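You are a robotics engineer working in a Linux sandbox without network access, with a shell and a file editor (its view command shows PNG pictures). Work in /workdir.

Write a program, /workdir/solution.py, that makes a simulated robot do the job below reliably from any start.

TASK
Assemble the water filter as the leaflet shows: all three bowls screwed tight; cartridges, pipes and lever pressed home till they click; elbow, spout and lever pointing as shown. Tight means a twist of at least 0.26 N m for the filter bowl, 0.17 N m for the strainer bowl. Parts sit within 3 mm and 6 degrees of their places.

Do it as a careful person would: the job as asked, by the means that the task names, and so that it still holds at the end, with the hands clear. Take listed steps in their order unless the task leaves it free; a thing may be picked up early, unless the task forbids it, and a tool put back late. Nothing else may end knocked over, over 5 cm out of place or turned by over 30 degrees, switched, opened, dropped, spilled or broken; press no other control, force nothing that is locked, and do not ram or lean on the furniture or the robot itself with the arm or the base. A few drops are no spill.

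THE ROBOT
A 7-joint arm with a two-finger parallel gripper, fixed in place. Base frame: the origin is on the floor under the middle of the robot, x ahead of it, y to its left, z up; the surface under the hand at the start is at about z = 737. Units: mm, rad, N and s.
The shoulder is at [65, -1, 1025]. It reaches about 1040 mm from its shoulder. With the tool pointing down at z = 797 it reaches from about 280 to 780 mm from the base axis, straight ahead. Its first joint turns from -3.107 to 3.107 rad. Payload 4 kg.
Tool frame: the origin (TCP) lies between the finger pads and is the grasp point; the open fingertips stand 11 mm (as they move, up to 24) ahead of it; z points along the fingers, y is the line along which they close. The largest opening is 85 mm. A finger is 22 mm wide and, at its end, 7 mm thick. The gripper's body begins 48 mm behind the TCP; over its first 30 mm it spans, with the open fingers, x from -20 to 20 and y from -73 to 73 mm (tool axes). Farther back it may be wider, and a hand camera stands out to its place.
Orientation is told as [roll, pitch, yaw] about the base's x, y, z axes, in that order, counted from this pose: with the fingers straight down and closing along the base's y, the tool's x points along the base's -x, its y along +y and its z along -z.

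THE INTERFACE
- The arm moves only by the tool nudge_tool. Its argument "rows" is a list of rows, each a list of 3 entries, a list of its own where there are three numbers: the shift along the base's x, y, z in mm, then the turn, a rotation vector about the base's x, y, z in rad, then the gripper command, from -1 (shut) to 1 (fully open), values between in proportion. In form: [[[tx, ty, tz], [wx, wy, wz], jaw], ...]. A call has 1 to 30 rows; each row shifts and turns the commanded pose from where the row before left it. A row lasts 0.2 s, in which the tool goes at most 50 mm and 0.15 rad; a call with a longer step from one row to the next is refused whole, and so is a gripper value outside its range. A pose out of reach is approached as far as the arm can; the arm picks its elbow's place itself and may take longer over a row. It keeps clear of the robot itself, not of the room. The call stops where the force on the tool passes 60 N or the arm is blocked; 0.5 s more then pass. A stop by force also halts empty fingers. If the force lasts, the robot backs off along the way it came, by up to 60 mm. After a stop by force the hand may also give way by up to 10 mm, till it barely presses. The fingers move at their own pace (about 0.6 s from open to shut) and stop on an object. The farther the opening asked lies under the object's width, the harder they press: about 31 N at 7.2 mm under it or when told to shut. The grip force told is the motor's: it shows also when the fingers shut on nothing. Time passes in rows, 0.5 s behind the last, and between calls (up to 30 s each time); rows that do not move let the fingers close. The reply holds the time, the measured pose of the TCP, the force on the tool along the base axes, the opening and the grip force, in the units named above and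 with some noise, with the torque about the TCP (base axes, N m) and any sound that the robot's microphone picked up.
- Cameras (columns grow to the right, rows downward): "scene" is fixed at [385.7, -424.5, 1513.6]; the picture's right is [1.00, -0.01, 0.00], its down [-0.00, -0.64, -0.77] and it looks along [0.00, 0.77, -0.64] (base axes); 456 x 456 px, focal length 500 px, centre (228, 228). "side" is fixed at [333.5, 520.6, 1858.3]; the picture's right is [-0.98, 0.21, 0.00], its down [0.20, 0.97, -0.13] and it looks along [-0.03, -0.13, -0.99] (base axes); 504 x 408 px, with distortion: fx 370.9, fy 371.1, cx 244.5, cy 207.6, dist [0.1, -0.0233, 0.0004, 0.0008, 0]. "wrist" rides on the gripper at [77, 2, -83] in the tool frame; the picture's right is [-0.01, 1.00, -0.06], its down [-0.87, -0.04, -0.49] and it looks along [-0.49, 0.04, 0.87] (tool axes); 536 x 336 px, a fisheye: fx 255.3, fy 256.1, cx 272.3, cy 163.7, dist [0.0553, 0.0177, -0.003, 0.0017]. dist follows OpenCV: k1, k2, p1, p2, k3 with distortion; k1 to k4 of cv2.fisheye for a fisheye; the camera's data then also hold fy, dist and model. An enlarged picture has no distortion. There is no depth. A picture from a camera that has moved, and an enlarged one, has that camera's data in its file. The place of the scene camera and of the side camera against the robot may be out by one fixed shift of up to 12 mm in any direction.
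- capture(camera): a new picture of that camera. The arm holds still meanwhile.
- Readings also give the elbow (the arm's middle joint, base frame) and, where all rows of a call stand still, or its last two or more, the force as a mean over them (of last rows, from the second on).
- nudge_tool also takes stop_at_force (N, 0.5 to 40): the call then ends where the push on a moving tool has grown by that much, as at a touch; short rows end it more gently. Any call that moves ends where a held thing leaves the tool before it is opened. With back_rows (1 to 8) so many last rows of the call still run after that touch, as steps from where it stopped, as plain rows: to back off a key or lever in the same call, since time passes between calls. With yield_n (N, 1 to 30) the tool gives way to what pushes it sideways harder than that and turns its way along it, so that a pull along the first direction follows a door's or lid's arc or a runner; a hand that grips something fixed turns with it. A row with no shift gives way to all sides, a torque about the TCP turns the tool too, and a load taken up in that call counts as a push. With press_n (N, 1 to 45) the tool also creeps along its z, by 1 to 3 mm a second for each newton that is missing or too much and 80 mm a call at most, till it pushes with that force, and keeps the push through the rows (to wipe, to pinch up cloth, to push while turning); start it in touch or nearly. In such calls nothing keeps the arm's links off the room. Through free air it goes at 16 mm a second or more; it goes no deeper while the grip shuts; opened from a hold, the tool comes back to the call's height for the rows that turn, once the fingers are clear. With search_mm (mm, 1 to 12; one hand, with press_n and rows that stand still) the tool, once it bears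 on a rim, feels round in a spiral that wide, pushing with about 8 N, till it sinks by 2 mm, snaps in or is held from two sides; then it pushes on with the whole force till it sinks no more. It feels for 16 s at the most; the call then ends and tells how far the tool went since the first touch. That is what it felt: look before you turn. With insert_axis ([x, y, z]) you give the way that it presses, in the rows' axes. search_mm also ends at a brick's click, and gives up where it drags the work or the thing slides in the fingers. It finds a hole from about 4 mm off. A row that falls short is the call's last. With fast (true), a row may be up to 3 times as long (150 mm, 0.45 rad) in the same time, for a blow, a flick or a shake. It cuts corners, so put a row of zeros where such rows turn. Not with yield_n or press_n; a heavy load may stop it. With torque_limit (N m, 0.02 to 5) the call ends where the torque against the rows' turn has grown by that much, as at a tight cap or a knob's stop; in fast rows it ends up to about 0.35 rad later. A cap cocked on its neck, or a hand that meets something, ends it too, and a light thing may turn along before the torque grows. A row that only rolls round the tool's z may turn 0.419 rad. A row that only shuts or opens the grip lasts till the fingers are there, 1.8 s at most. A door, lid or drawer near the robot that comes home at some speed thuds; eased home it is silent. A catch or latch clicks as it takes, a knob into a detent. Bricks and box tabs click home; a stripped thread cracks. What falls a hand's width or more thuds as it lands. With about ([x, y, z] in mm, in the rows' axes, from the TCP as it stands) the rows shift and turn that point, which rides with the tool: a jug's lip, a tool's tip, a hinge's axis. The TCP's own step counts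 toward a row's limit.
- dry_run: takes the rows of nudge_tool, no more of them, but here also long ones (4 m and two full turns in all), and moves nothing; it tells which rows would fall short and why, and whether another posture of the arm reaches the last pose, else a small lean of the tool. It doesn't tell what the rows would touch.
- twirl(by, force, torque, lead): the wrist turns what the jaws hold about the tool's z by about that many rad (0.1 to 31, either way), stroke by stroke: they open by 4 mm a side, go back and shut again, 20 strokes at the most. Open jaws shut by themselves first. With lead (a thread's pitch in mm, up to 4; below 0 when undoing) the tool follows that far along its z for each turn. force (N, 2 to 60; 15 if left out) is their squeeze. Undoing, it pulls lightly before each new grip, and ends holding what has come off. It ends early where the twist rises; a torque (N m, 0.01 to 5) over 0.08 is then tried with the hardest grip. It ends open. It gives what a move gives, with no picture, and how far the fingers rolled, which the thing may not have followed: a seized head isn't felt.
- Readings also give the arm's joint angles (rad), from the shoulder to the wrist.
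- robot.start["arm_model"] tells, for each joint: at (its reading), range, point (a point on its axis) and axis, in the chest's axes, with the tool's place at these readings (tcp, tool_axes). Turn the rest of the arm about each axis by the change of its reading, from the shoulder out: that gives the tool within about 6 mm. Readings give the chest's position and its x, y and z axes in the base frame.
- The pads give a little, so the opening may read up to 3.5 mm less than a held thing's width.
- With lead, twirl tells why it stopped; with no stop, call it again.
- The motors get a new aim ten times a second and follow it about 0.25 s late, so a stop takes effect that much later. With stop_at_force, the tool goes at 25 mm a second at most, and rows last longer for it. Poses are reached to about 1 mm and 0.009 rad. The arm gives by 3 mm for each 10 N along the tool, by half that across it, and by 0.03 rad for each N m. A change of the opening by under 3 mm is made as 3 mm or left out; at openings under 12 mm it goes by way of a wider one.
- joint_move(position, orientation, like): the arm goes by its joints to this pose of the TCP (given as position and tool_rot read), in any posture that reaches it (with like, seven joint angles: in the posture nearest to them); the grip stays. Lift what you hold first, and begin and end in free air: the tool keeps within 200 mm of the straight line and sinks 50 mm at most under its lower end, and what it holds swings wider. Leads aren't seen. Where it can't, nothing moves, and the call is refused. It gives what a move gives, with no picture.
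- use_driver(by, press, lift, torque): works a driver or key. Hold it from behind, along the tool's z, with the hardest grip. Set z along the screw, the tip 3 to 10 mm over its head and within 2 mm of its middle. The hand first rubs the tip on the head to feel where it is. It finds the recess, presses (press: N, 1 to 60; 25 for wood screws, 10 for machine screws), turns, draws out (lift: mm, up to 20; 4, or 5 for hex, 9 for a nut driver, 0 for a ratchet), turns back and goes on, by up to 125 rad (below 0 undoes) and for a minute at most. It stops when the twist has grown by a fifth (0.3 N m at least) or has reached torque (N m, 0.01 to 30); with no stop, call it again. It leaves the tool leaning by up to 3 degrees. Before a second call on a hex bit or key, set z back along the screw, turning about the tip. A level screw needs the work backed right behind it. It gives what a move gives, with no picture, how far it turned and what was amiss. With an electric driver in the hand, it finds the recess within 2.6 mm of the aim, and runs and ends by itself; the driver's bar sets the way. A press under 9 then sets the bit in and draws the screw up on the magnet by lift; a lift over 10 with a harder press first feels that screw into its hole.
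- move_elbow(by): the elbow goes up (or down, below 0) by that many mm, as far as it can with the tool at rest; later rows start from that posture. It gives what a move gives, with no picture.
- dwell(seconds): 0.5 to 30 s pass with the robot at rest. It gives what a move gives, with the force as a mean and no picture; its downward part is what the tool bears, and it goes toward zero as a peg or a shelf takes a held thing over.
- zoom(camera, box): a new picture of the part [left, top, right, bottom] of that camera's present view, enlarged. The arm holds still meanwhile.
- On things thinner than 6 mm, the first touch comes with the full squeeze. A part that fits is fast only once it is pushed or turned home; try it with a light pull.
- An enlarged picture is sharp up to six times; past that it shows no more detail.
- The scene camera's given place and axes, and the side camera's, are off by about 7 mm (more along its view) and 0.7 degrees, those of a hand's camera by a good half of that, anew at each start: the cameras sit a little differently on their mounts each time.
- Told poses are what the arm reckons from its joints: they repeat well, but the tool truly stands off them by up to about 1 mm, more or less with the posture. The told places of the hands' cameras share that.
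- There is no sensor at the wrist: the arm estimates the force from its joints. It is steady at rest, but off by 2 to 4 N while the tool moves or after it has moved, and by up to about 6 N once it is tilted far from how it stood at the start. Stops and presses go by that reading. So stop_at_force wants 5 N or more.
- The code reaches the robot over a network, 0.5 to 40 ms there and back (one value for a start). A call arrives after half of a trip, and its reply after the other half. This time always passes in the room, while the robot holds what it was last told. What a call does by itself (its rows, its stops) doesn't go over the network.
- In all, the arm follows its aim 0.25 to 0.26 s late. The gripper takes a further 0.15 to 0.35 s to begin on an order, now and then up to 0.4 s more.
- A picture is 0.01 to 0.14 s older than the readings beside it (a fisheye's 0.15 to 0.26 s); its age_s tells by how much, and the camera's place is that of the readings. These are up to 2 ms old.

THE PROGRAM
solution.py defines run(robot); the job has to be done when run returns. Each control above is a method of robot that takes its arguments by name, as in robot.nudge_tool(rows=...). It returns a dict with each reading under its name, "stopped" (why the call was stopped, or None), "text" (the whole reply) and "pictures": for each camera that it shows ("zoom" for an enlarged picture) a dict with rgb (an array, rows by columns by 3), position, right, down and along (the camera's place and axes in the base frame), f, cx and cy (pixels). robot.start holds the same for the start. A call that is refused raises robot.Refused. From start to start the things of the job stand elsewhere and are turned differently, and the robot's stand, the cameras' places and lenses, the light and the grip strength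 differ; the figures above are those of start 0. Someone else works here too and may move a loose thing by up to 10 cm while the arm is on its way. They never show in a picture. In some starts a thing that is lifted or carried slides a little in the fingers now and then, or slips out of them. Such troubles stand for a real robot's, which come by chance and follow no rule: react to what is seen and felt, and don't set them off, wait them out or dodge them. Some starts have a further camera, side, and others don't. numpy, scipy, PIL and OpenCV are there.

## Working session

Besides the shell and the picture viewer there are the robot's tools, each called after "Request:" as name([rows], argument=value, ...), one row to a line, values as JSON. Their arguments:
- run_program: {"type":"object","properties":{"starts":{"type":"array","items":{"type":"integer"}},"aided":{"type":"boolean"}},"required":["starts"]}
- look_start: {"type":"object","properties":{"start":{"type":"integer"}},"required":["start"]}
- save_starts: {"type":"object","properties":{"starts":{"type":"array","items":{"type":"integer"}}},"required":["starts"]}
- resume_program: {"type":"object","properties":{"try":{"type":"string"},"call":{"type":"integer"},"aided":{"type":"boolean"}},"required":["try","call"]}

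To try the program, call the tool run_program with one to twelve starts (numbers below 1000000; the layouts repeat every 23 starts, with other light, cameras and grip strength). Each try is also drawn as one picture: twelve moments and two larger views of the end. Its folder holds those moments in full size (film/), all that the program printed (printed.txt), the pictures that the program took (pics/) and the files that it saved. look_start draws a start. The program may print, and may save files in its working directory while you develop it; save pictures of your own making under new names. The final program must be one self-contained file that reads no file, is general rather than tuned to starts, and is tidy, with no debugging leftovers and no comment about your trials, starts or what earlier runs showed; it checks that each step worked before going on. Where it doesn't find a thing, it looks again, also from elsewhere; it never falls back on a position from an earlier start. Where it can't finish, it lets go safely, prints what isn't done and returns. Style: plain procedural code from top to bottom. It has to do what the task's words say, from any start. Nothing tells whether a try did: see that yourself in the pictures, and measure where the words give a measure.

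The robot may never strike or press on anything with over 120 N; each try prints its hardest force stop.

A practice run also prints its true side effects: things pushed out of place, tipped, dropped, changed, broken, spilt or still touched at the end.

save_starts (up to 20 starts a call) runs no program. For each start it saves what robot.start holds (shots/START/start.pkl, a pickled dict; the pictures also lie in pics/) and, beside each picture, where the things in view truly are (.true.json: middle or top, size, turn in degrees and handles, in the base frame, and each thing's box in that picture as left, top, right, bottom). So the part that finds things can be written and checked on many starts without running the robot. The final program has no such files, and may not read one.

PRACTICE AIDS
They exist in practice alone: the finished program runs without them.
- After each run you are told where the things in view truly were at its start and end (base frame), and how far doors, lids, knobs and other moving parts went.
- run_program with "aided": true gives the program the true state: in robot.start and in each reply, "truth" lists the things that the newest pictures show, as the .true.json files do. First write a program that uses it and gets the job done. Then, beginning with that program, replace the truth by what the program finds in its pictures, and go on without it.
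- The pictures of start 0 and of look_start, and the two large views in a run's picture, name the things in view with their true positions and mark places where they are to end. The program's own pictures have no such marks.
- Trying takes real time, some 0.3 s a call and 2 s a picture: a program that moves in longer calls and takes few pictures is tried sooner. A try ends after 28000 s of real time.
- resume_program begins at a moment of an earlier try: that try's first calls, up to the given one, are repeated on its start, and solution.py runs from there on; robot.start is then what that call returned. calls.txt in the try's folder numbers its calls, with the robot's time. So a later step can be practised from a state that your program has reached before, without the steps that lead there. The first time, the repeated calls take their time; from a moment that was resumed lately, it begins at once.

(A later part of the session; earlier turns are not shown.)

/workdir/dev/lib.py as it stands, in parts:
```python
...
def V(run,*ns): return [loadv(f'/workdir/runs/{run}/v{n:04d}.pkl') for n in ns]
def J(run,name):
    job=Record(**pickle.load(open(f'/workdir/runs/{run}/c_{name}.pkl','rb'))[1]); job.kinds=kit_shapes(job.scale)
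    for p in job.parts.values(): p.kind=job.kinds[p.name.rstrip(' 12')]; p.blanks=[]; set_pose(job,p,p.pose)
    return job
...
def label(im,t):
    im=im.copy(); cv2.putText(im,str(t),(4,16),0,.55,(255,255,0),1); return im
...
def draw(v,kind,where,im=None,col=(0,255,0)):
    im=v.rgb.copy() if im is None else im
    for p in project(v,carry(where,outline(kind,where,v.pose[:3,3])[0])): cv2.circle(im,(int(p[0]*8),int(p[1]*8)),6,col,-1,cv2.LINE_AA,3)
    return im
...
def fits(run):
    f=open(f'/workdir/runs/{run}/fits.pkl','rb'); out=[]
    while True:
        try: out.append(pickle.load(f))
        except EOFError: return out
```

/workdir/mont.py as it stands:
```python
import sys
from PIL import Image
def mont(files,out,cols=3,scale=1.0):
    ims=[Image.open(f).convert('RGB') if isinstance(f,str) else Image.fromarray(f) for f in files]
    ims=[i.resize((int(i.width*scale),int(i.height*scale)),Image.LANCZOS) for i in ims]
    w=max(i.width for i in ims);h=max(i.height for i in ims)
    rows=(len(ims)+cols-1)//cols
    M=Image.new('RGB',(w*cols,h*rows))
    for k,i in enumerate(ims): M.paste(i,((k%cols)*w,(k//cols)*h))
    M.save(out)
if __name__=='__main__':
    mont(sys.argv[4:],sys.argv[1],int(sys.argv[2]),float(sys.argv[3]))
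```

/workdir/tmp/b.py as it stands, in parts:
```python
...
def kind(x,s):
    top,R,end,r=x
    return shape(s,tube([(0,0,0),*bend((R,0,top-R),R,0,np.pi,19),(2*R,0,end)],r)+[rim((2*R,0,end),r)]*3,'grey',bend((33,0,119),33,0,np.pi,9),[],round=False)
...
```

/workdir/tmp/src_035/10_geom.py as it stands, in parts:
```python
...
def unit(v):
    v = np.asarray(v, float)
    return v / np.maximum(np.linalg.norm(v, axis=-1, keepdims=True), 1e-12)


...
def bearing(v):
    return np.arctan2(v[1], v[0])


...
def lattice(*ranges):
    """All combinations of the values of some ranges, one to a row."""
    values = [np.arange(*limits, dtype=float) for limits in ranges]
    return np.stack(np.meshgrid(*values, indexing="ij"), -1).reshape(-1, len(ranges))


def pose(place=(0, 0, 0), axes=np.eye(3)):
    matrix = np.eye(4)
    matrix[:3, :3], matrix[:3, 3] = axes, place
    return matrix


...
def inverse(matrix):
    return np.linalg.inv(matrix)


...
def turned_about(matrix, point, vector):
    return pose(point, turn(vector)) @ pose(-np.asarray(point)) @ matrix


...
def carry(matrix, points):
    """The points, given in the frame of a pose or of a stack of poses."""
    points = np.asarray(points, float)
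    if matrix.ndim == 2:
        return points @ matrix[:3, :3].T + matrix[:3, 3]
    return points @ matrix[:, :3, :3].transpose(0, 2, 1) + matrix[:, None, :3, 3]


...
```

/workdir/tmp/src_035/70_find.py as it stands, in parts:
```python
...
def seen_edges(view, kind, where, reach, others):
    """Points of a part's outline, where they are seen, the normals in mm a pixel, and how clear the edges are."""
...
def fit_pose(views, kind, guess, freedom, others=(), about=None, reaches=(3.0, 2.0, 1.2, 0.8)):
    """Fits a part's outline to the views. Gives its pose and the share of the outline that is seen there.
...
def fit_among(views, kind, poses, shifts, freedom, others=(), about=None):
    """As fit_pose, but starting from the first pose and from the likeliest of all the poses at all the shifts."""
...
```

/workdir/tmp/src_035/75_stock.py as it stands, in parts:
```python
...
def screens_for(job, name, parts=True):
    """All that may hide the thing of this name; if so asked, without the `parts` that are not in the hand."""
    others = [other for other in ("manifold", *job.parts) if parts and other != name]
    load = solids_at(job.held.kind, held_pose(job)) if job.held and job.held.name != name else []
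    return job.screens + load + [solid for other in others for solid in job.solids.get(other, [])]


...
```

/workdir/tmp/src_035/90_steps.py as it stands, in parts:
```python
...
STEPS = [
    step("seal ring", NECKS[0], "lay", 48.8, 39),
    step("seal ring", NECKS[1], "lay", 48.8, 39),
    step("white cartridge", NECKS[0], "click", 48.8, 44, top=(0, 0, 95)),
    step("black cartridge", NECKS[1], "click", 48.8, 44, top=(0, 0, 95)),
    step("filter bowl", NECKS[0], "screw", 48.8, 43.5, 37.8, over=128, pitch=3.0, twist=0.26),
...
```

```bash
cd /workdir && cat > dev/x11.py <<'E'
exec(open('dev/lib.py').read())
run='035_start85'
job=J(run,11); kind=job.kinds['curved spout']
ims=[]
for tag,ns,guess,where,q in fits(run):
    if ns[0] in (884,897,901,910):
        print(tag,ns,round(q,2),guess[:3,3],where[:3,3],where[:3,2])
        if ns[0] in (884,897) or (ns[0]==910 and q>0.805):
          for v in V(run,*ns):
            print('  eye',v.pose[:3,3],'dir',unit(carry(where,kind.middle)-v.pose[:3,3]),'tool',v.tool[:3,3],'tcp in part',carry(inverse(where),v.tool[:3,3]))
            ims.append(label(cv2.resize(draw(v,kind,where),(500,500)),f'{v.n} {q:.2f}'))
ims=ims[:7]
ims+=[ims[0]*0]*(-len(ims)%4)
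Image.fromarray(np.vstack([np.hstack(ims[k:k+4]) for k in range(0,len(ims),4)])).save('tmp/a.png')
E
python dev/x11.py
```

```text
reach_for [884] 0.8 [714.43 184.7  750.2 ] [714.42 184.62 750.2 ] [ 0.02 -0.02  1.  ]
  eye [ 770.23  160.35 1048.31] dir [-0.2   0.08 -0.98] tool [716.9 182.8 945.7] tcp in part [ -2.06   0.4  195.51]
see_in_hand [897, 898] 0.66 [328.53 293.38 824.98] [328.72 293.36 824.96] [ 0. -0.  1.]
  eye [ 281.14  317.98 1064.18] dir [ 0.24 -0.12 -0.96] tool [329.4 292.5 960.3] tcp in part [ -0.57   0.09 135.34]
  eye [-266.01  345.14 1553.17] dir [ 0.68 -0.05 -0.73] tool [329.4 292.5 960.3] tcp in part [ -0.57   0.09 135.34]
see_in_hand [897, 898] 0.85 [328.53 293.38 824.98] [337.41 288.98 812.9 ] [ 0. -0.  1.]
  eye [ 281.14  317.98 1064.18] dir [ 0.28 -0.14 -0.95] tool [329.4 292.5 960.3] tcp in part [  9.25   0.66 147.37]
  eye [-266.01  345.14 1553.17] dir [ 0.68 -0.06 -0.73] tool [329.4 292.5 960.3] tcp in part [  9.25   0.66 147.37]
see_in_hand [901, 902] 0.87 [328.93 293.24 825.11] [329.23 293.78 825.25] [ 0. -0.  1.]
see_in_hand [901, 902] 0.87 [328.93 293.24 825.11] [329.2  293.77 825.4 ] [ 0.   -0.01  1.  ]
see_in_hand [910, 911] 0.81 [329.58 291.5  788.57] [329.59 291.84 788.54] [0. 0. 1.]
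  eye [ 273.01  322.11 1039.52] dir [ 0.28 -0.15 -0.95] tool [321.5 296.1 935.8] tcp in part [  9.25   0.9  147.25]
  eye [-266.01  345.14 1553.17] dir [ 0.66 -0.05 -0.75] tool [321.5 296.1 935.8] tcp in part [  9.25   0.9  147.25]
see_in_hand [910, 911] 0.81 [329.58 291.5  788.57] [328.   292.57 788.27] [ 0.01 -0.    1.  ]
  eye [ 273.01  322.11 1039.52] dir [ 0.28 -0.14 -0.95] tool [321.5 296.1 935.8] tcp in part [  9.2    0.88 147.43]
  eye [-266.01  345.14 1553.17] dir [ 0.66 -0.05 -0.75] tool [321.5 296.1 935.8] tcp in part [  9.2    0.88 147.43]
```

View /workdir/tmp/a.png

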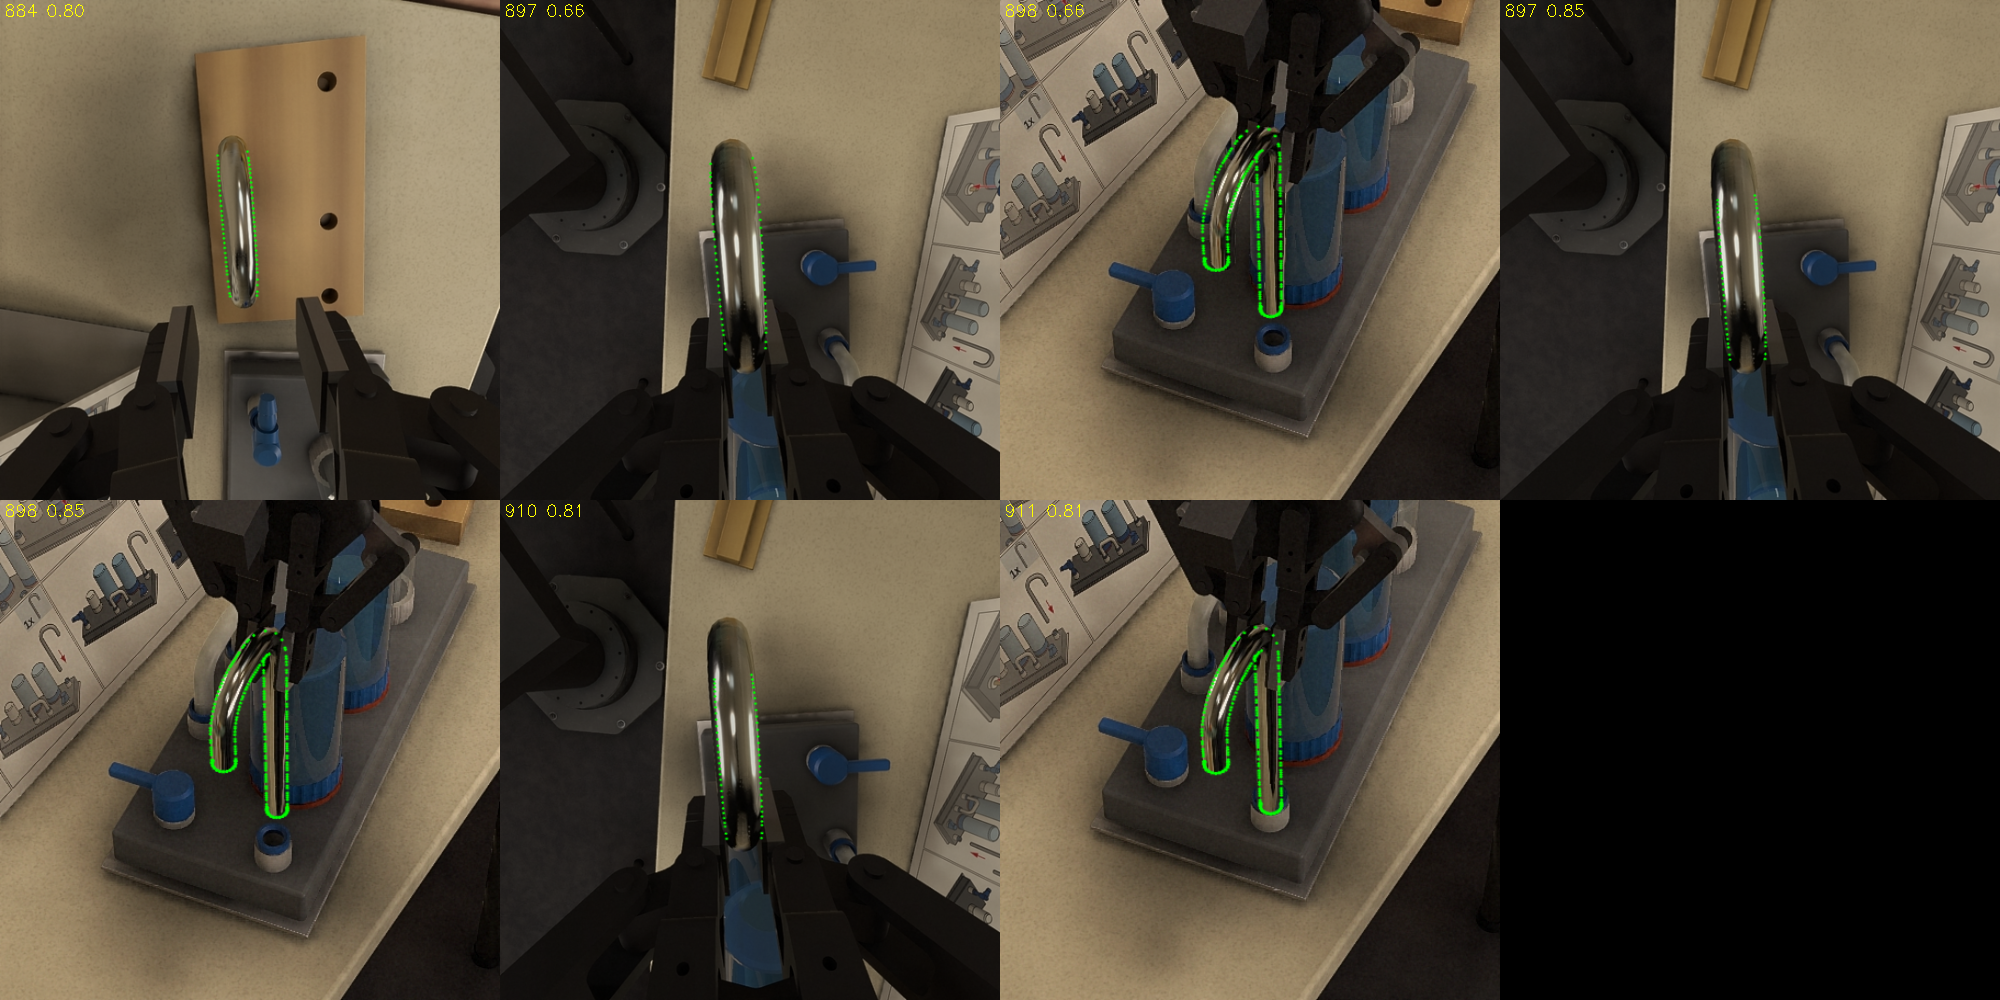

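```bash
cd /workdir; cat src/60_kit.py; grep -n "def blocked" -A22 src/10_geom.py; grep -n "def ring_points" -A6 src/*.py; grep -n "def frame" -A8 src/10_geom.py
```

```text
# ---------------------------------------------------------------- the shapes of the kit
#
# A part's frame has its origin under the part's foot and z up, as it sits on the manifold.
# A piece of a part has solids, sharp edges (point, tangent) and round flanks (point on the axis, axis, radius).

def spaced(start, end, step=2.0):
    count = int(np.linalg.norm(np.subtract(end, start)) / step) + 1
    return np.linspace(start, end, 2 * count + 1)[1::2]


def rim(middle, radius, axis=Z):
    around = ring_points(1, 0, int(radius * 2) + 10) @ frame(axis, Y).T
    return Record(solids=[], edges=np.hstack([middle + radius * around, np.cross(axis, around)]), flanks=[])


def rod(start, end, radius):
    axis = unit(np.subtract(end, start))
    return Record(solids=[cylinder(start, end, radius)], edges=[],
                  flanks=[[*point, *axis, radius] for point in spaced(start, end)])


def tube(line, radius):
    return [rod(start, end, radius) for start, end in zip(line, line[1:])]


def bend(middle, radius, first, last, count):
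    return [np.add(middle, [-radius * np.cos(a), 0, radius * np.sin(a)]) for a in np.linspace(first, last, count)]


def block(low, high, step=2.0):
    corners = np.where(lattice(*[(0, 2)] * 3), high, low)
    edges = [[*point, *unit(b - a)] for a in corners for b in corners if (a != b).sum() == 1 and (b >= a).all()
             for point in spaced(a, b, step)]
    return Record(solids=[box(np.eye(4), low, high)], edges=edges, flanks=[])


def shape(scale, pieces, colour, spots, rests, usual=(0,), **more):
    """A kind of part at the kit's scale. Its colour shows at the spots; a rest is a turn and its middle's height."""
    solids = [Record(round=s.round, into=pose(s.into[:3, 3] * scale, s.into[:3, :3]), half=s.half * scale)
              for piece in pieces for s in piece.solids]
    factors = np.repeat([scale, 1, scale], [3, 3, 1])
    edges = np.array([edge for piece in pieces for edge in piece.edges]).reshape(-1, 6) * factors[:6]
    flanks = np.array([flank for piece in pieces for flank in piece.flanks]).reshape(-1, 7) * factors
    spots = np.array(spots, float) * scale
    middle = spots.mean(0)
    thin = flanks[flanks[:, 6] < 7 * scale]
    balls = np.vstack([np.pad(edges[::3, :3], ((0, 0), (0, 1))), thin[::3, [0, 1, 2, 6]]])
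    return Record(solids=solids, edges=edges, flanks=flanks, colour=colour, spots=spots, middle=middle, balls=balls,
                  usual=usual, size=np.linalg.norm(balls[:, :3] - middle, axis=1).max(),
                  rests=[pose(Z * height * scale, turn(vector)) @ pose(-middle) for vector, height in rests], **more)


def kit_shapes(scale):
    quarter = np.pi / 2

    def can(pieces, colour, radius, height, usual=(0,)):
        rests = [(Y * quarter, radius), (Y * 0, height / 2), (Y * np.pi, height / 2)]
        return shape(scale, pieces, colour, spaced(Z * 4, Z * (height - 4), 6), rests, usual,
                     round=True, radius=radius * scale, height=height * scale)

    wall = [box(where, (23.1, -5.4, 0), (27.7, 5.4, 4)) for where in spins(np.eye(4), 16)]
    ring = [rim(Z * height, radius) for height in (0, 4) for radius in (22.9, 28.1)]
    ring.append(Record(solids=wall, edges=[], flanks=rod(Z * 0, Z * 4, 28.1).flanks))
    cartridge = [rim(Z * 0.5, 16), rod(Z * 0.5, Z * 20, 16), rim(Z * 19.8, 16), rod(Z * 20, Z * 88, 15.6),
                 rim(Z * 87.7, 16), rod(Z * 88, Z * 93.8, 16), rim(Z * 93.8, 16)]
    bowl = [rim(Z * 0, 27.3), rod(Z * 0, Z * 16, 27.4), rim(Z * 16, 27.2), rod(Z * 16, Z * 105, 26.7),
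            rim(Z * 105.2, 26.6)]
    strainer = [rim(Z * 0, 18.6), rod(Z * 0, Z * 16.3, 18.8), rim(Z * 16.3, 18.5), rod(Z * 16.3, Z * 53.3, 18.3),
                rim(Z * 53.4, 18.2)]
    gauze = [rim(Z * 0, 9.8), rod(Z * 0, Z * 43, 9.8), rim(Z * 43.8, 8.8)]
    link = tube([(-28, 0, 0), *bend((-14, 0, 42), 14, 0, quarter, 6), *bend((14, 0, 42), 14, quarter, np.pi, 6),
                 (28, 0, 0)], 5.9) + 2 * [rim(X * -28, 5.8), rim(X * 28, 5.8)]
    spout = tube([(0, 0, 0), *bend((30, 0, 120), 30, 0, quarter, 9), *bend((42, 0, 128), 22, quarter, np.pi, 7),
                  (64, 0, 108)], 5.9) + 3 * [rim(Z * 0, 5.8), rim((64, 0, 108), 5.8)]
    elbow = [rim(Z * 0, 4.6), rod(Z * 2, Z * 34, 5.8), rim(Z * 35, 8.7), rod(Z * 35.5, Z * 53, 9), rim(Z * 55.9, 6.1),
             rod((9, 0, 46), (17, 0, 46), 7.2), rim((16.8, 0, 46), 7, X), rod((17, 0, 46), (36, 0, 46), 5.3),
             rim((37, 0, 46), 4.2, X)]
    lever = [rim(Z * 0, 11.9), rod(Z * 0, Z * 19, 11.9), rim(Z * 18.8, 11.9), rim(Z * 21, 10),
             block((11.2, -3.9, 13.5), (39.7, 3.9, 19))]
    rack = [block((-95, -55, 0), (95, 55, 22), 4.0), rim((70, -30, 22), 6.3)]
    brink = tube([(150.4 * x, 58.4 * y, DECK - 2.5) for x, y in ((1, 1), (-1, 1), (-1, -1), (1, -1), (1, 1))], 2.5)
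    plate = block((-159.4, -65.9, 0), (159.4, 65.9, 4.8), 6.0)
    manifold = [Record(solids=plate.solids + [box(np.eye(4), (-152.6, -60.6, 0), (152.6, 60.6, DECK - 0.3))],
                       edges=[edge for edge in plate.edges if edge[2] > 4],
                       flanks=[flank for side in brink for flank in side.flanks[::2]])]
    posts = [(place, 9.4, 9.4) for place in COLLETS] + [(place, 22.2, 17.2) for place in NECKS]
    posts += [(STRAINER_NECK, 14.2, 10.5), (VALVE, 11.9, 11.9), (VALVE + 12.6 * Z, 3.75, 3.75)]
    for place, outer, inner in posts:
        manifold += [rod((*place[:2], DECK), place, outer)] + [rim(place, radius) for radius in {outer, inner}]
    manifold += [rim(place, 5) for place in NECKS]
    return {
        "manifold": shape(scale, manifold, "blue", COLLETS, [], round=False),
        "seal ring": shape(scale, ring, "red", ring_points(25.4, 2, 16),
                           [(Y * 0, 14 / scale + 2), (Y * 0, 2), (Y * 1.25, 27)], round=True),
        "white cartridge": can(cartridge, "pale", 16, 95),
        "black cartridge": can(cartridge, "dark", 16, 95),
        "filter bowl": can(bowl, "blue", 27.4, 108),
        "strainer gauze": can(gauze, "grey", 9.8, 43.8, (1,)),
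        "strainer bowl": can(strainer, "pale", 18.8, 56),
        "link pipe": shape(scale, link, "pale", spaced((-20, 0, 55), (20, 0, 55), 5),
                           [(Y * 0, 59), (X * quarter, 6), (X * -quarter, 6)], round=False),
        "inlet elbow": shape(scale, elbow, "blue", [*spaced(Z * 2, Z * 54, 5), *spaced((8, 0, 46), (35, 0, 46), 5)],
                             [(X * 1.49, 8.2), (X * -1.49, 8.2), (Y * 2.96, 20)], (0, 1), round=False),
        "tap lever": shape(scale, lever, "blue", [*ring_points(8, 16, 6), *spaced((12, 0, 16), (38, 0, 16), 5)],
                           [(Y * 0, 16), (X * quarter, 11.9), (X * -quarter, 11.9), (X * np.pi, 5)], round=False),
        "curved spout": shape(scale, spout, "grey",
                              [*spaced(Z * 25, Z * 115, 10), *bend((32, 0, 119), 32, 0, np.pi, 9)],
                              [(Y * 0.025, 105.3), (X * quarter, 6), (X * -quarter, 6)], round=False),
        "pipe rack": shape(scale, rack, "wood", lattice((-80, 81, 32), (-45, 46, 30), (22, 23)), [(Y * 0, 22)],
                           round=False),
    }


130:def blocked(solids, eye, points, swell=0.0):
131-    """Whether any of the solids, swollen by some mm, stands between the eye and each point."""
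132-    hit = np.zeros(points.shape[:-1], bool)
133-    for solid in solids:
134-        start, half = carry(solid.into, eye), solid.half + swell
135-        ray = carry(solid.into, points) - start + 1e-7
136-        if solid.round:
137-            a, b = (ray[..., :2] ** 2).sum(-1), ray[..., :2] @ start[:2]
138-            root = np.sqrt(np.maximum(b * b - a * (start[:2] @ start[:2] - half[0] ** 2), 0))
139-            ends = [np.stack([(side * root - b) / a, (side * half[1] - start[2]) / ray[..., 2]], -1)
140-                    for side in (-1, 1)]
141-        else:
142-            ends = [(side * half - start) / ray for side in (-1, 1)]
143-        hit |= np.maximum(np.minimum(*ends).max(-1), 0) < np.minimum(np.maximum(*ends).min(-1), 1)
144-    return hit
145-
146-
src/40_edges.py:48:def ring_points(radius, height, count=48):
src/40_edges.py-49-    angles = np.arange(count) * 2 * np.pi / count
src/40_edges.py-50-    return np.column_stack([radius * np.cos(angles), radius * np.sin(angles), np.full(count, height)])
src/40_edges.py-51-
src/40_edges.py-52-
src/40_edges.py-53-def loop_normals(pixels):
src/40_edges.py-54-    """Outward normals of a closed convex loop of pixels."""
64:def frame(z, x):
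65-    """Axes with the given z, and with x as near to the given one as may be."""
66-    z = unit(z)
67-    y = unit(np.cross(z, x))
68-    return np.column_stack([np.cross(y, z), y, z])
69-
70-
71-def inverse(matrix):
72-    return np.linalg.inv(matrix)
```

```bash
cd /workdir && grep -a -E "align_scene" runs/035_start*/log.txt runs/033_start*/log.txt | sed 's/runs.//; s/.log.txt: *fit align_scene_camera//' | cut -c1-130; cat > dev/x12.py <<'E'
# scene-view offset of manifold (as known from the hand's camera) and of held parts
exec(open('dev/lib.py').read())
run=sys.argv[1]
ck=sorted((pickle.load(open(f,'rb'))[0],int(f.split('c_')[-1][:-4])) for f in glob.glob(f'runs/{run}/c_[0-9]*.pkl'))
print(ck)
E
python dev/x12.py 035_start85; grep -n "def checkpoint" -A8 dev/harness.py | cut -c1-200; cat dev/full.py
```

```text
035_start73 v[43] q=0.70 d=[-21.6  -9.7  -8.3] rot=[0.0, -0.0, 0.0]
035_start73 v[44, 45] q=0.66 d=[ 0.2 -3.2  2.9] rot=[0.0, -0.0, 0.0]
035_start75 v[43] q=0.82 d=[-0.7 17.2 -1.4] rot=[-0.0, 0.0, 0.0]
035_start75 v[44, 45] q=0.78 d=[-0.4 -0.2  0.3] rot=[-0.0, -0.0, 0.0]
035_start77 v[43] q=0.80 d=[ 8.3 -4.1  8.4] rot=[-0.0, -0.0, 0.0]
035_start77 v[44, 45] q=0.79 d=[ 0.1 -0.1 -0.1] rot=[-0.0, -0.0, 0.0]
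035_start83 v[43] q=0.81 d=[24.4  2.9  0.3] rot=[-0.0, 0.0, -0.01]
035_start83 v[44, 45] q=0.81 d=[-0.1  0.2 -0.4] rot=[0.0, 0.0, -0.01]
035_start84 v[42] q=0.75 d=[17.6 11.9  4.1] rot=[-0.0, 0.0, -0.0]
035_start84 v[43, 44] q=0.75 d=[ 0.1 -1.2  0.8] rot=[-0.0, 0.0, 0.0]
035_start85 v[44] q=0.71 d=[ 7.5 21.7  0.8] rot=[-0.0, 0.0, 0.0]
035_start85 v[45, 46] q=0.71 d=[ 2.2 -0.1 -2.1] rot=[0.0, -0.0, 0.0]
035_start86 v[43] q=0.80 d=[-4.6 -8.6  3.5] rot=[0.0, -0.0, -0.0]
035_start86 v[44, 45] q=0.84 d=[-4.5  0.8  5.3] rot=[0.0, -0.0, -0.0]
035_start87 v[43] q=0.79 d=[-5.5 -5.5 -7. ] rot=[-0.0, 0.0, -0.0]
035_start87 v[44, 45] q=0.79 d=[-0.8  2.3 -2.9] rot=[-0.0, 0.0, -0.0]
035_start88 v[43] q=0.82 d=[4.4 5.2 0.7] rot=[-0.0, -0.0, 0.0]
035_start88 v[44, 45] q=0.79 d=[ 0.  -0.2 -0.1] rot=[0.0, -0.0, 0.0]
035_start89 v[42] q=0.67 d=[-10.    7.2  10.3] rot=[0.0, 0.0, -0.0]
035_start89 v[43, 44] q=0.67 d=[-0.5 -4.   2.9] rot=[0.0, 0.01, -0.0]
035_start90 v[43] q=0.78 d=[ 2.4 12.1  4.3] rot=[-0.0, 0.0, -0.01]
035_start90 v[44, 45] q=0.77 d=[ 0.2  0.8 -1.4] rot=[0.0, 0.0, -0.0]
035_start91 v[42] q=0.75 d=[-3.4  3.7  2.1] rot=[0.0, 0.0, -0.01]
035_start91 v[43, 44] q=0.75 d=[ 0.1  0.8 -0.9] rot=[0.0, 0.0, -0.0]
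033_start71 v[42] q=0.77 d=[-1.1  7.8 -2.5] rot=[-0.0, 0.0, 0.0]
033_start71 v[43, 44] q=0.74 d=[-1.8  0.3  1.3] rot=[-0.0, 0.0, -0.0]
033_start72 v[42] q=0.70 d=[-3.2 -2.  -6.9] rot=[-0.0, -0.0, 0.0]
033_start72 v[43, 44] q=0.72 d=[-0.1  3.4 -3.7] rot=[-0.0, 0.0, 0.0]
033_start73 v[43] q=0.68 d=[-21.5  -9.   -8.6] rot=[0.0, -0.0, 0.0]
033_start73 v[44, 45] q=0.65 d=[ 0.  -3.1  2.6] rot=[0.0, -0.0, 0.01]
033_start74 v[43] q=0.78 d=[ -4.9 -11.1  -0.1] rot=[0.0, -0.0, -0.01]
033_start74 v[44, 45] q=0.79 d=[-6.   1.9  5.2] rot=[0.01, -0.0, -0.01]
033_start75 v[43] q=0.82 d=[ 0.2 17.1 -2.6] rot=[0.0, 0.0, -0.0]
033_start75 v[44, 45] q=0.79 d=[ 1.  -0.1 -1.1] rot=[-0.0, -0.0, 0.0]
033_start76 v[43] q=0.78 d=[  6.2 -11.4   6.2] rot=[-0.0, 0.0, 0.0]
033_start76 v[44, 45] q=0.81 d=[ 1.  -0.3 -0.9] rot=[-0.0, -0.0, 0.0]
033_start77 v[43] q=0.80 d=[ 7.2 -4.   9.5] rot=[-0.0, -0.0, 0.0]
033_start77 v[44, 45] q=0.79 d=[-0.8  0.1  0.8] rot=[-0.0, -0.0, 0.0]
033_start78 v[43] q=0.81 d=[ 2.3  1.6 -2.1] rot=[0.0, -0.0, -0.01]
033_start78 v[44, 45] q=0.82 d=[ 1.9 -1.  -2.2] rot=[0.0, -0.0, -0.0]
033_start79 v[43] q=0.80 d=[ 5.1  1.  -7. ] rot=[0.0, 0.0, -0.0]
033_start79 v[44, 45] q=0.83 d=[ 2.1 -0.6 -1.9] rot=[0.0, -0.0, -0.0]
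033_start80 v[43] q=0.68 d=[17.1 19.6 19.2] rot=[-0.0, -0.0, 0.0]
033_start80 v[44, 45] q=0.71 d=[ 7.  -1.1 -4.8] rot=[-0.01, -0.0, 0.01]
033_start81 v[43] q=0.77 d=[ 2.8  7.  -9.2] rot=[-0.0, 0.0, 0.01]
033_start81 v[44, 45] q=0.81 d=[ 3.8 -0.9 -3.4] rot=[-0.0, 0.0, 0.0]
033_start82 v[42] q=0.75 d=[ -3.1  -8.5 -11. ] rot=[-0.0, 0.0, 0.0]
033_start82 v[43, 44] q=0.79 d=[ 5.7 -1.1 -6.2] rot=[-0.0, 0.0, 0.0]
[(55, 0), (138, 1), (241, 2), (288, 3), (331, 4), (416, 5), (498, 6), (535, 7), (675, 8), (734, 9), (810, 10), (870, 11)]
72:def checkpoint(job, name):
73-    d = {k: v for k, v in vars(job).items() if k not in ('robot', 'reply')}
74-    d['lenses'] = {k: dict(c, rgb=np.zeros(c['rgb'].shape, 'u1')) for k, c in d['lenses'].items()}
75-    open('c_%s.pkl' % name, 'wb').write(pickle.dumps((_N[0], d))); log('== checkpoint', name, _N[0], 'real %.0f' % (time.time() - _T0))
76-_T0 = time.time()
77-def resumed(robot):
78-    n, d = pickle.loads(zlib.decompress(base64.b64decode(STATE)))
79-    job = Record(**d); job.robot = Spy(robot); _N[0] = n
80-    job.kinds = kit_shapes(job.scale)
_begin, _do_step, _run = begin, do_step, run
def begin(robot): return _begin(Spy(robot))
def do_step(job, seat):
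    k = [s is seat for s in STEPS].index(True); checkpoint(job, str(k)); m = job.manifold
    ok = _do_step(job, seat)
    d = difference(m, job.manifold)
    log('STEP', k, seat.kind, ok, 'manifold moved %.1f mm %.1f deg' % (np.linalg.norm(d[0]), np.degrees(d[1][2])))
    for p in job.parts.values():
        if p.seated and seat.kind in p.name and np.linalg.norm(p.pose[:2, 3] - seat_pose(job, seat, 0)[:2, 3]) < 40: peek(job, p.name, p.last)
    return ok
if 'STATE' in globals():
    def run(robot):
        job = resumed(robot); k = sum(p.seated for p in job.parts.values())
        for seat in STEPS[k:k + COUNT]:
            if not do_step(job, seat): break
        stand_clear(job)
```

```bash
cd /workdir && cat > dev/x12.py <<'E'
exec(open('dev/lib.py').read())
run='035_start85'
job=J(run,11); kind=job.kinds['curved spout']
def alone(v,kind,where,others,r=6):
    sh=lattice((-r,r+.1,1),(-r,r+.1,1),(0,1))@v.pose[:3,:3].T
    v=Record(**{**vars(v),'play':0})
    w,q=fit_among([v],kind,[where],sh,(3,3,.001,1e-5,1e-5,1e-5),others,pose(carry(where,kind.middle),v.pose[:3,:3]))
    n=len(seen_edges(v,kind,w,1,others)[0])
    return (w[:3,3]-where[:3,3])@v.pose[:3,:3],round(q,2),n
for tag,ns,guess,where,q in fits(run):
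    if ns[0] in (897,):
        for v in V(run,*ns): print(tag,v.n,round(q,2),alone(v,kind,where,screens_for(job,'curved spout')))
    if ns[0] in (903,):
        for v in V(run,*ns): print(tag,v.n,round(q,2),alone(v,job.kinds['manifold'],where,screens_for(job,'manifold')))
E
python dev/x12.py
```

```text
see_in_hand 897 0.66 (array([-0.04, -0.22,  0.  ]), 0.84, 53)
see_in_hand 898 0.66 (array([ 3.39, -0.01,  0.  ]), 0.79, 239)
see_in_hand 897 0.85 (array([-0.19, -5.33, -0.  ]), 0.87, 57)
see_in_hand 898 0.85 (array([-0.4 , -0.86,  0.  ]), 0.81, 234)
place_manifold 903 0.73 (array([-0.05, -0.07,  0.  ]), 0.66, 145)
place_manifold 904 0.73 (array([-0.19, -0.5 ,  0.  ]), 0.69, 293)
```

```bash
cd /workdir && cat > dev/x12.py <<'E'
exec(open('dev/lib.py').read())
def alone(v,kind,where,others,r=6):
    sh=lattice((-r,r+.1,1),(-r,r+.1,1),(0,1))@v.pose[:3,:3].T
    v=Record(**{**vars(v),'play':0})
    w,q=fit_among([v],kind,[where],sh,(3,3,.001,1e-5,1e-5,1e-5),others,pose(carry(where,kind.middle),v.pose[:3,:3]))
    n=len(seen_edges(v,kind,w,1,others)[0])
    return ((w[:3,3]-where[:3,3])@v.pose[:3,:3])[:2],round(q,2),n
run=sys.argv[1]
ck=sorted((pickle.load(open(f,'rb'))[0],int(f.split('c_')[-1][:-4])) for f in glob.glob(f'runs/{run}/c_[0-9]*.pkl'))
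done=set()
for tag,ns,guess,where,q in fits(run):
    if tag=='see_in_hand' and ns[0] not in done and ns[0]<912:
        done.add(ns[0]); k=[k for n,k in ck if n<ns[0]][-1]
        if k<2: continue
        job=J(run,k); kind=job.kinds[STEPS[k].kind]
        print(k,STEPS[k].kind,ns,round(q,2),guess[:3,3],*[alone(v,kind,guess,job.screens) for v in V(run,*ns)])
E
python dev/x12.py 035_start85 | sed 's/array//g'; grep -a "put_on_seat" runs/035_start85/log.txt | cut -c1-100
```

```text
2 white cartridge [268, 269] 0.84 [466.7  231.4  820.64] (([-0.71, -0.24]), 0.83, 151) (([ 0.7 , -0.34]), 0.79, 173)
3 black cartridge [310, 311] 0.84 [392.96 271.59 820.33] (([ 0.14, -0.12]), 0.9, 157) (([ 2.57, -0.26]), 0.74, 45)
4 filter bowl [360, 361] 0.81 [466.8  231.23 902.02] (([ 0.87, -0.08]), 0.85, 151) (([1.89, 0.09]), 0.68, 206)
4 filter bowl [367, 368] 0.83 [466.44 231.61 807.2 ] (([0.14, 0.01]), 0.89, 162) (([-0.07, -0.01]), 0.71, 196)
5 filter bowl [441, 442] 0.84 [393.63 271.84 901.47] (([-0.21,  0.16]), 0.83, 129) (([0., 0.]), 0.0, 5)
5 filter bowl [448, 449] 0.79 [392.13 272.44 807.19] (([ 0.04, -0.32]), 0.88, 129) (([1.99, 1.13]), 0.73, 60)
6 strainer gauze [518, 519] 0.79 [533.58 193.79 816.63] (([-0.07,  0.2 ]), 0.76, 54) (([ 0.28, -0.32]), 0.68, 53)
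7 strainer bowl [577, 578] 0.75 [280.42 462.49 790.52] (([0.01, 0.26]), 0.75, 132) (([0.22, 0.58]), 0.57, 63)
7 strainer bowl [611, 612] 0.79 [532.98 193.94 850.26] (([ 0.19, -0.03]), 0.75, 110) (([0.59, 0.1 ]), 0.7, 104)
7 strainer bowl [618, 619] 0.81 [533.61 193.98 802.11] (([0.45, 0.26]), 0.81, 97) (([0.07, 0.11]), 0.51, 106)
8 link pipe [698, 699] 0.83 [460.97 309.77 825.05] (([0.26, 0.4 ]), 0.91, 196) (([ 0.22, -1.71]), 0.68, 148)
9 inlet elbow [756, 757] 0.75 [600.15 226.74 824.98] (([-0.07,  0.11]), 0.8, 149) (([ 0.14, -0.79]), 0.58, 58)
9 inlet elbow [782, 783] 0.77 [598.86 225.75 784.81] (([-0.54, -0.32]), 0.72, 90) (([-0.72, -0.73]), 0.65, 63)
10 tap lever [837, 838] 0.83 [369.06 349.   822.61] (([0.45, 0.39]), 0.8, 150) (([ 1.2 , -0.55]), 0.8, 39)
11 curved spout [897, 898] 0.66 [328.53 293.38 824.98] (([-0.09, -0.16]), 0.83, 54) (([ 3.54, -0.07]), 0.77, 239)
11 curved spout [901, 902] 0.87 [328.93 293.24 825.11] (([-0.12, -3.13]), 0.86, 56) (([-0.25, -0.76]), 0.82, 235)
11 curved spout [910, 911] 0.81 [329.58 291.5  788.57] (([ 0.26, -0.34]), 0.84, 54) (([-1.01, -0.07]), 0.74, 231)
> put_on_seat  True foot [-0.1 -0.6 39.5] @128
> put_on_seat  True foot [ 0.3  0.9 38.9] @231
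> put_on_seat  True foot [ 0.8 -0.5 44.5] @274
> put_on_seat  True foot [-0.3 -0.3 44.1] @316
> put_on_seat  True foot [ 0.3  0.3 44. ] @370
> put_on_seat  True foot [-0.1  0.7 43.6] @451
> put_on_seat  True foot [ 0.5  0.  33. ] @524
> put_on_seat  True foot [ 0.2 -0.1 38.4] @621
> put_on_seat  True foot [ 0.   0.3 35.9] @704
> put_on_seat  True foot [ 0.1  0.6 35.9] @762
> put_on_seat  True foot [-0.3  0.2 42.9] @843
> put_on_seat  True foot [-1.1  0.2 41. ] @911
```

```bash
cd /workdir && cat > dev/x11.py <<'E'
exec(open('dev/lib.py').read())
run='035_start85'
job=J(run,11); kind=job.kinds['manifold']
ims=[]
for tag,ns,guess,where,q in fits(run):
    if ns[0] in (903,924) and tag=='place_manifold':
        print(ns,where[:3,3],bearing(where[:3,0]),guess[:3,3],bearing(guess[:3,0]))
        if ns[0]==903:
          for v in V(run,*ns,911): ims.append(label(cv2.resize(draw(v,kind,where),(660,660)),f'{v.n} {q:.2f}'))
print(J(run,0).manifold[:3,3],bearing(J(run,0).manifold[:3,0]),job.scale,job.level)
print(job.corrections['scene'][:3,3],Rotation.from_matrix(job.corrections['scene'][:3,:3]).as_rotvec()*1000)
print(job.corrections['wrist'][:3,3],Rotation.from_matrix(job.corrections['wrist'][:3,:3]).as_rotvec()*1000)
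Image.fromarray(np.hstack(ims)).save('tmp/a.png')
E
python dev/x11.py; head -c 2500 runs/035_start85/printed.txt
```

```text
[903, 904] [466.12 257.57 746.43] 2.642194212937228 [466.11 257.36 746.43] 2.6373109933733603
[924] [465.99 257.58 746.43] 2.6420318531451117 [466.12 257.57 746.43] 2.642194212937228
[466.11 257.89 746.43] 2.6346525698525545 1.0263342140875606 746.4333685638098
[19.56  4.99 -5.85] [0.49 2.82 2.53]
[-3.68  1.89 -4.11] [ 4.4  -1.76 -2.39]
```

View /workdir/tmp/a.png

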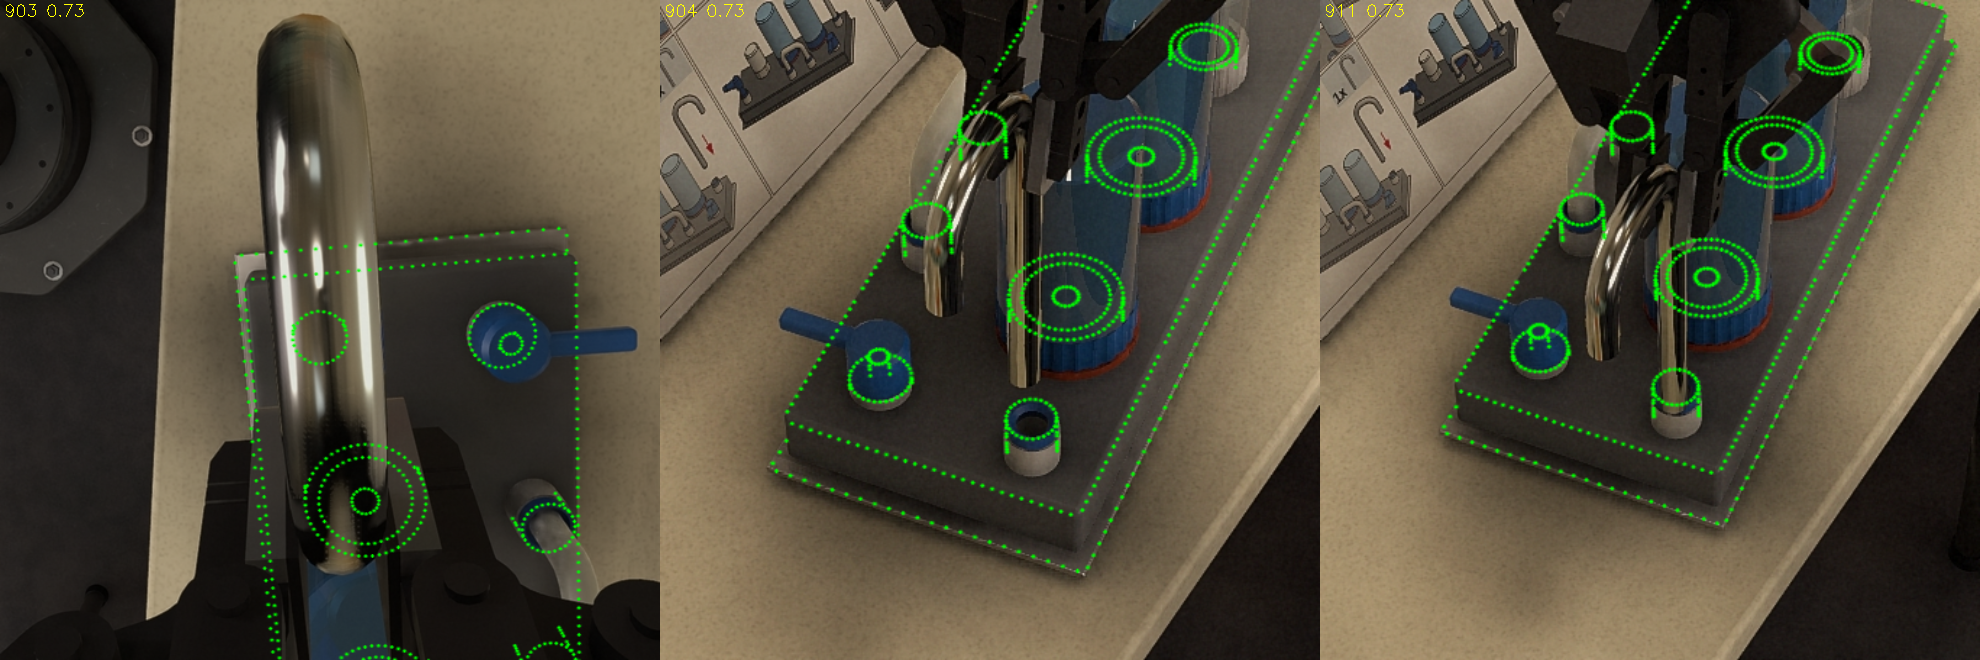

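```bash
cd /workdir; cat > dev/x13.py <<'E'
exec(open('dev/lib.py').read())
def alone(v,kind,where,others,r=5):
    sh=lattice((-r,r+.1,1),(-r,r+.1,1),(0,1))@v.pose[:3,:3].T
    v=Record(**{**vars(v),'play':0})
    w,q=fit_among([v],kind,[where],sh,(3,3,.001,1e-5,1e-5,1e-5),others,pose(carry(where,kind.middle),v.pose[:3,:3]))
    return ((w[:3,3]-where[:3,3])@v.pose[:3,:3])[:2]
def align(job,vs,man,corr,half,freedom):
    told=vs[0].told; kind=job.kinds['manifold']; others=screens_for(job,'manifold')
    if half:
        mid=carry(man,kind.middle); eye=(told@corr)[:3,3]
        corr=inverse(told)@turned_about(told@corr,mid,half*np.cross(unit(eye-mid),unit(told[:3,3]-mid)))
    for v in vs: v.pose=v.told@corr; v.play=0
    where,q=fit_pose(vs,kind,man,freedom,others,told)
    return inverse(told)@man@inverse(where)@vs[0].pose,q
out=[]
for d in sorted(sum([glob.glob(f'runs/{r}_start*') for r in sys.argv[1:]],[])):
    run=os.path.basename(d)
    if not os.path.exists(d+'/c_11.pkl'): continue
    F=fits(run); j0=J(run,0); job=J(run,11); n11=pickle.load(open(d+'/c_11.pkl','rb'))[0]
    a=[f for f in F if f[0]=='align_scene_camera'][-1]
    s=[f for f in F if f[0]=='see_in_hand' and f[1][0]>n11 and len(f[1])==2]
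    if not s: continue
    s=s[0]; v=V(run,s[1][1])[0]; vs=V(run,*a[1]); row=[]
    c0=job.corrections['scene']
    for c,q in [(c0,a[4])]+[align(j0,vs,a[2],c0,h,f) for h,f in ((0.5,(3,3,6,.006,.006,.006)),(0,(10,10,10,.012,.012,.012)),(0.5,(7,7,8,.009,.009,.009)))]:
        v.pose=v.told@c; row.append([*alone(v,job.kinds['curved spout'],s[2],screens_for(job,'curved spout')),q])
    print(run,c0[:2,3],*np.array(row),flush=True); out.append(row)
out=np.array(out); print(np.median(np.abs(out),0)); print(np.percentile(np.abs(out),90,axis=0))
E
(timeout 550 python dev/x13.py 035 027 > tmp/x13a.txt 2>&1 &  timeout 550 python dev/x13.py 033 025 > tmp/x13b.txt 2>&1; wait); cat tmp/x13a.txt tmp/x13b.txt | sed -E 's/ +/ /g; s/_start/_/'
```

```text
027_58 [9.45 3.12] [ 1.07 -1.7 0.82] [ 0.74 -1.5 0.84] [ 0.57 -1.44 0.84] [ 0.58 -1.45 0.84]
027_59 [ 0.56 -15.07] [-0.29 -1.19 0.77] [ 0.03 -1.05 0.78] [ 0. -1.2 0.78] [-0.01 -1.02 0.78]
027_60 [ 8.77 -19.07] [-0.1 -1.18 0.84] [-0.49 -0.67 0.85] [-0.29 -0.83 0.85] [-0.43 -0.65 0.85]
027_61 [-6.64 12.67] [-0.75 -1.68 0.81] [-0.32 -2.06 0.81] [-0.5 -1.36 0.81] [-0.04 -1.65 0.82]
027_62 [ 5.51 -6.96] [ 1. -2.21 0.79] [ 0.4 -1.44 0.8 ] [ 0.25 -1.39 0.8 ] [ 0.26 -1.33 0.8 ]
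027_63 [17.56 3.45] [-0.36 0.84 0.73] [-0.94 0.32 0.73] [-0.42 0.45 0.74] [-0.66 0.29 0.74]
027_66 [ -3.54 -17. ] [ 2.16 -2.57 0.72] [ 0. -1.65 0.74] [ 0.88 -2.98 0.74] [ 0.53 -2.43 0.74]
027_67 [-1.68 -9.5 ] [-0.02 -0.02 0.79] [ 0.44 -2.98 0.8 ] [ 0.45 -3.97 0.8 ] [ 0.5 -3.97 0.8 ]
027_68 [-0.15 -1.35] [-0.37 -1.77 0.73] [-0.31 -1.63 0.73] [-0.26 -1.27 0.73] [-0.3 -1.27 0.73]
027_70 [ 4.57 -11.07] [-0.3 0.27 0.82] [-0.73 1.18 0.82] [-0.21 0.55 0.82] [-0.18 0.03 0.82]
035_73 [ 20.07 -10.47] [ 2.51 -1.05 0.66] [-0.81 -0.3 0.74] [ 0.41 -0.14 0.73] [-0.87 -0.47 0.74]
035_75 [15.44 2.11] [ 2.03 -1.27 0.78] [ 1.55 -1.25 0.8 ] [-0.37 -0.85 0.8 ] [-0.34 -1.07 0.8 ]
035_77 [-3.49 9.59] [ 0.27 -2.89 0.79] [-0.2 -0. 0.8] [-0.13 -2.62 0.8 ] [-0.31 -0.3 0.8 ]
035_83 [-21.36 4.54] [-1.78 -0.31 0.81] [-0.92 -0.63 0.85] [-0.87 -0.72 0.85] [-0.77 -0.76 0.85]
035_84 [-21.52 8.93] [ 1.3 -1.33 0.75] [ 1.62 -1.18 0.72] [ 1.01 -1.25 0.75] [ 1.25 -1.69 0.74]
035_85 [19.56 4.99] [ 3.37 -0.31 0.71] [ 1.22 -0.49 0.77] [ 0.88 -0.35 0.77] [ 0.83 -0.62 0.77]
035_86 [-6.39 -1.76] [-0.46 -0.57 0.84] [-0.33 -0.62 0.84] [-0.42 -0.61 0.84] [-0.36 -0.64 0.84]
035_87 [ 4.74 -6.79] [ 1.19 -0.71 0.79] [ 0.51 -0.21 0.81] [-0.17 -0.42 0.81] [-0.04 -0.21 0.81]
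035_88 [-3.87 4.83] [-0.48 0.18 0.79] [-0.3 0.25 0.8 ] [-0.19 -0.06 0.81] [-0.18 0.03 0.8 ]
035_89 [9.55 9.99] [0.29 1.76 0.67] [-0.5 -0.21 0.72] [-0.19 -0.63 0.72] [-0.19 -0.74 0.72]
035_90 [-0.99 12.85] [ 1.25 -1.3 0.77] [ 1.6 -1.9 0.79] [ 1.33 -1.91 0.79] [ 1.47 -2.05 0.79]
035_91 [1.75 3.59] [0.24 0.01 0.75] [ 0.22 -0.07 0.76] [-0.06 -0.21 0.78] [ 0.08 -0.17 0.78]
[[0.62 1.19 0.78]
 [0.49 0.86 0.8 ]
 [0.39 0.84 0.8 ]
 [0.35 0.75 0.8 ]]
[[2.15 2.17 0.82]
 [1.52 1.88 0.84]
 [0.88 2.55 0.84]
 [0.87 2.01 0.84]]
025_31 [ 8.1 -4.83] [ 0.22 -1.05 0.65] [-0.08 -1.05 0.66] [-0.12 -1. 0.67] [-0.17 -1.03 0.67]
025_32 [0.12 6.55] [-0.46 0.45 0.79] [-0.36 -0.1 0.79] [-0.54 -0.46 0.8 ] [-0.43 -0.4 0.79]
025_33 [-5.15 4.76] [-0.94 -1.25 0.7 ] [ 0.07 -1.13 0.72] [-1.23 -1.81 0.74] [ 0.11 -0.8 0.74]
025_34 [ 5.96 -2.22] [ 0.53 -0.94 0.75] [ 0.54 -0.88 0.75] [ 0.26 -1.29 0.75] [ 0.19 -1.18 0.76]
025_35 [19.45 -2.54] [ 0.7 -0. 0.79] [ 0.25 -0.02 0.81] [ 0.18 -0.02 0.81] [ 0.16 -0.02 0.81]
025_36 [6.02 7.44] [ 1.02 -0.59 0.8 ] [ 0.52 -0.73 0.8 ] [ 0.32 -0.26 0.81] [ 0.35 -0.44 0.81]
025_37 [3.44 8.27] [-0.23 -1.55 0.8 ] [-0.78 -1.81 0.81] [-0.9 -1.04 0.81] [-0.93 -1.26 0.81]
025_38 [-5.07 -8.95] [ 4.73 -0.82 0.72] [ 2.72 -0.31 0.73] [ 0.75 -0.91 0.77] [ 1.08 -0.56 0.77]
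025_39 [-9.05 8.86] [-0.52 -1.58 0.79] [-0.09 -1.61 0.81] [-0.19 -2.07 0.82] [-0.06 -1.68 0.82]
025_40 [13.77 2.96] [ 0.7 -2.45 0.8 ] [ 0.49 -2.59 0.8 ] [ 0.72 -4.89 0.8 ] [ 0.54 -2.88 0.79]
025_41 [ 4.11 -4.32] [0.51 0.33 0.71] [0.02 0.67 0.71] [0.09 0.72 0.72] [0. 0.72 0.72]
025_43 [ 8.33 -2.85] [0.1 0.51 0.77] [-0.37 0.87 0.77] [-0.36 0.54 0.77] [-0.45 0.69 0.78]
033_71 [ 9.75 -2.1 ] [-0.43 -0.81 0.74] [-0.39 -0.53 0.73] [-0.32 -0.62 0.74] [-0.33 -0.58 0.74]
033_72 [ 1.1 -4.04] [ 1.37 -0.96 0.72] [ 1.21 -0.59 0.73] [ 1.05 -0.93 0.75] [ 1.05 -0.78 0.74]
033_74 [-9.37 -2.74] [ 0.14 -0.02 0.79] [ 0.41 -4. 0.8 ] [ 0.06 -3.02 0.8 ] [ 0.26 -4.01 0.8 ]
033_76 [-9.06 7.07] [0.32 0.03 0.81] [ 0.38 -0. 0.82] [ 0.59 -5.06 0.83] [0.31 0.05 0.83]
033_78 [1.4 1.09] [1.27 0.18 0.82] [ 1.31 -4.01 0.82] [ 1.2 -4.01 0.82] [ 1.23 -4.01 0.82]
033_79 [1.65 0.63] [ 0.48 -0.02 0.83] [ 0.46 -2.07 0.83] [ 0.47 -2.08 0.83] [ 0.39 -0.01 0.83]
033_80 [18.08 22.24] [-0.75 1.63 0.71] [-2.22 3.05 0.75] [-1.62 2.24 0.75] [-2.43 2.77 0.76]
033_81 [ 6.47 -5.54] [ 0.58 -0.14 0.81] [ 0.62 -0.16 0.81] [ 0.67 -0.15 0.81] [ 0.66 -0.14 0.81]
033_82 [-9.69 -6.52] [-0.6 -0.21 0.79] [-0.14 -0.06 0.82] [-0.12 -0.06 0.82] [-0.09 -0.04 0.82]
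[[0.53 0.59 0.79]
 [0.41 0.87 0.8 ]
 [0.47 1. 0.8 ]
 [0.35 0.72 0.79]]
[[1.27 1.58 0.81]
 [1.31 3.05 0.82]
 [1.2 4.01 0.82]
 [1.08 2.88 0.82]]
```

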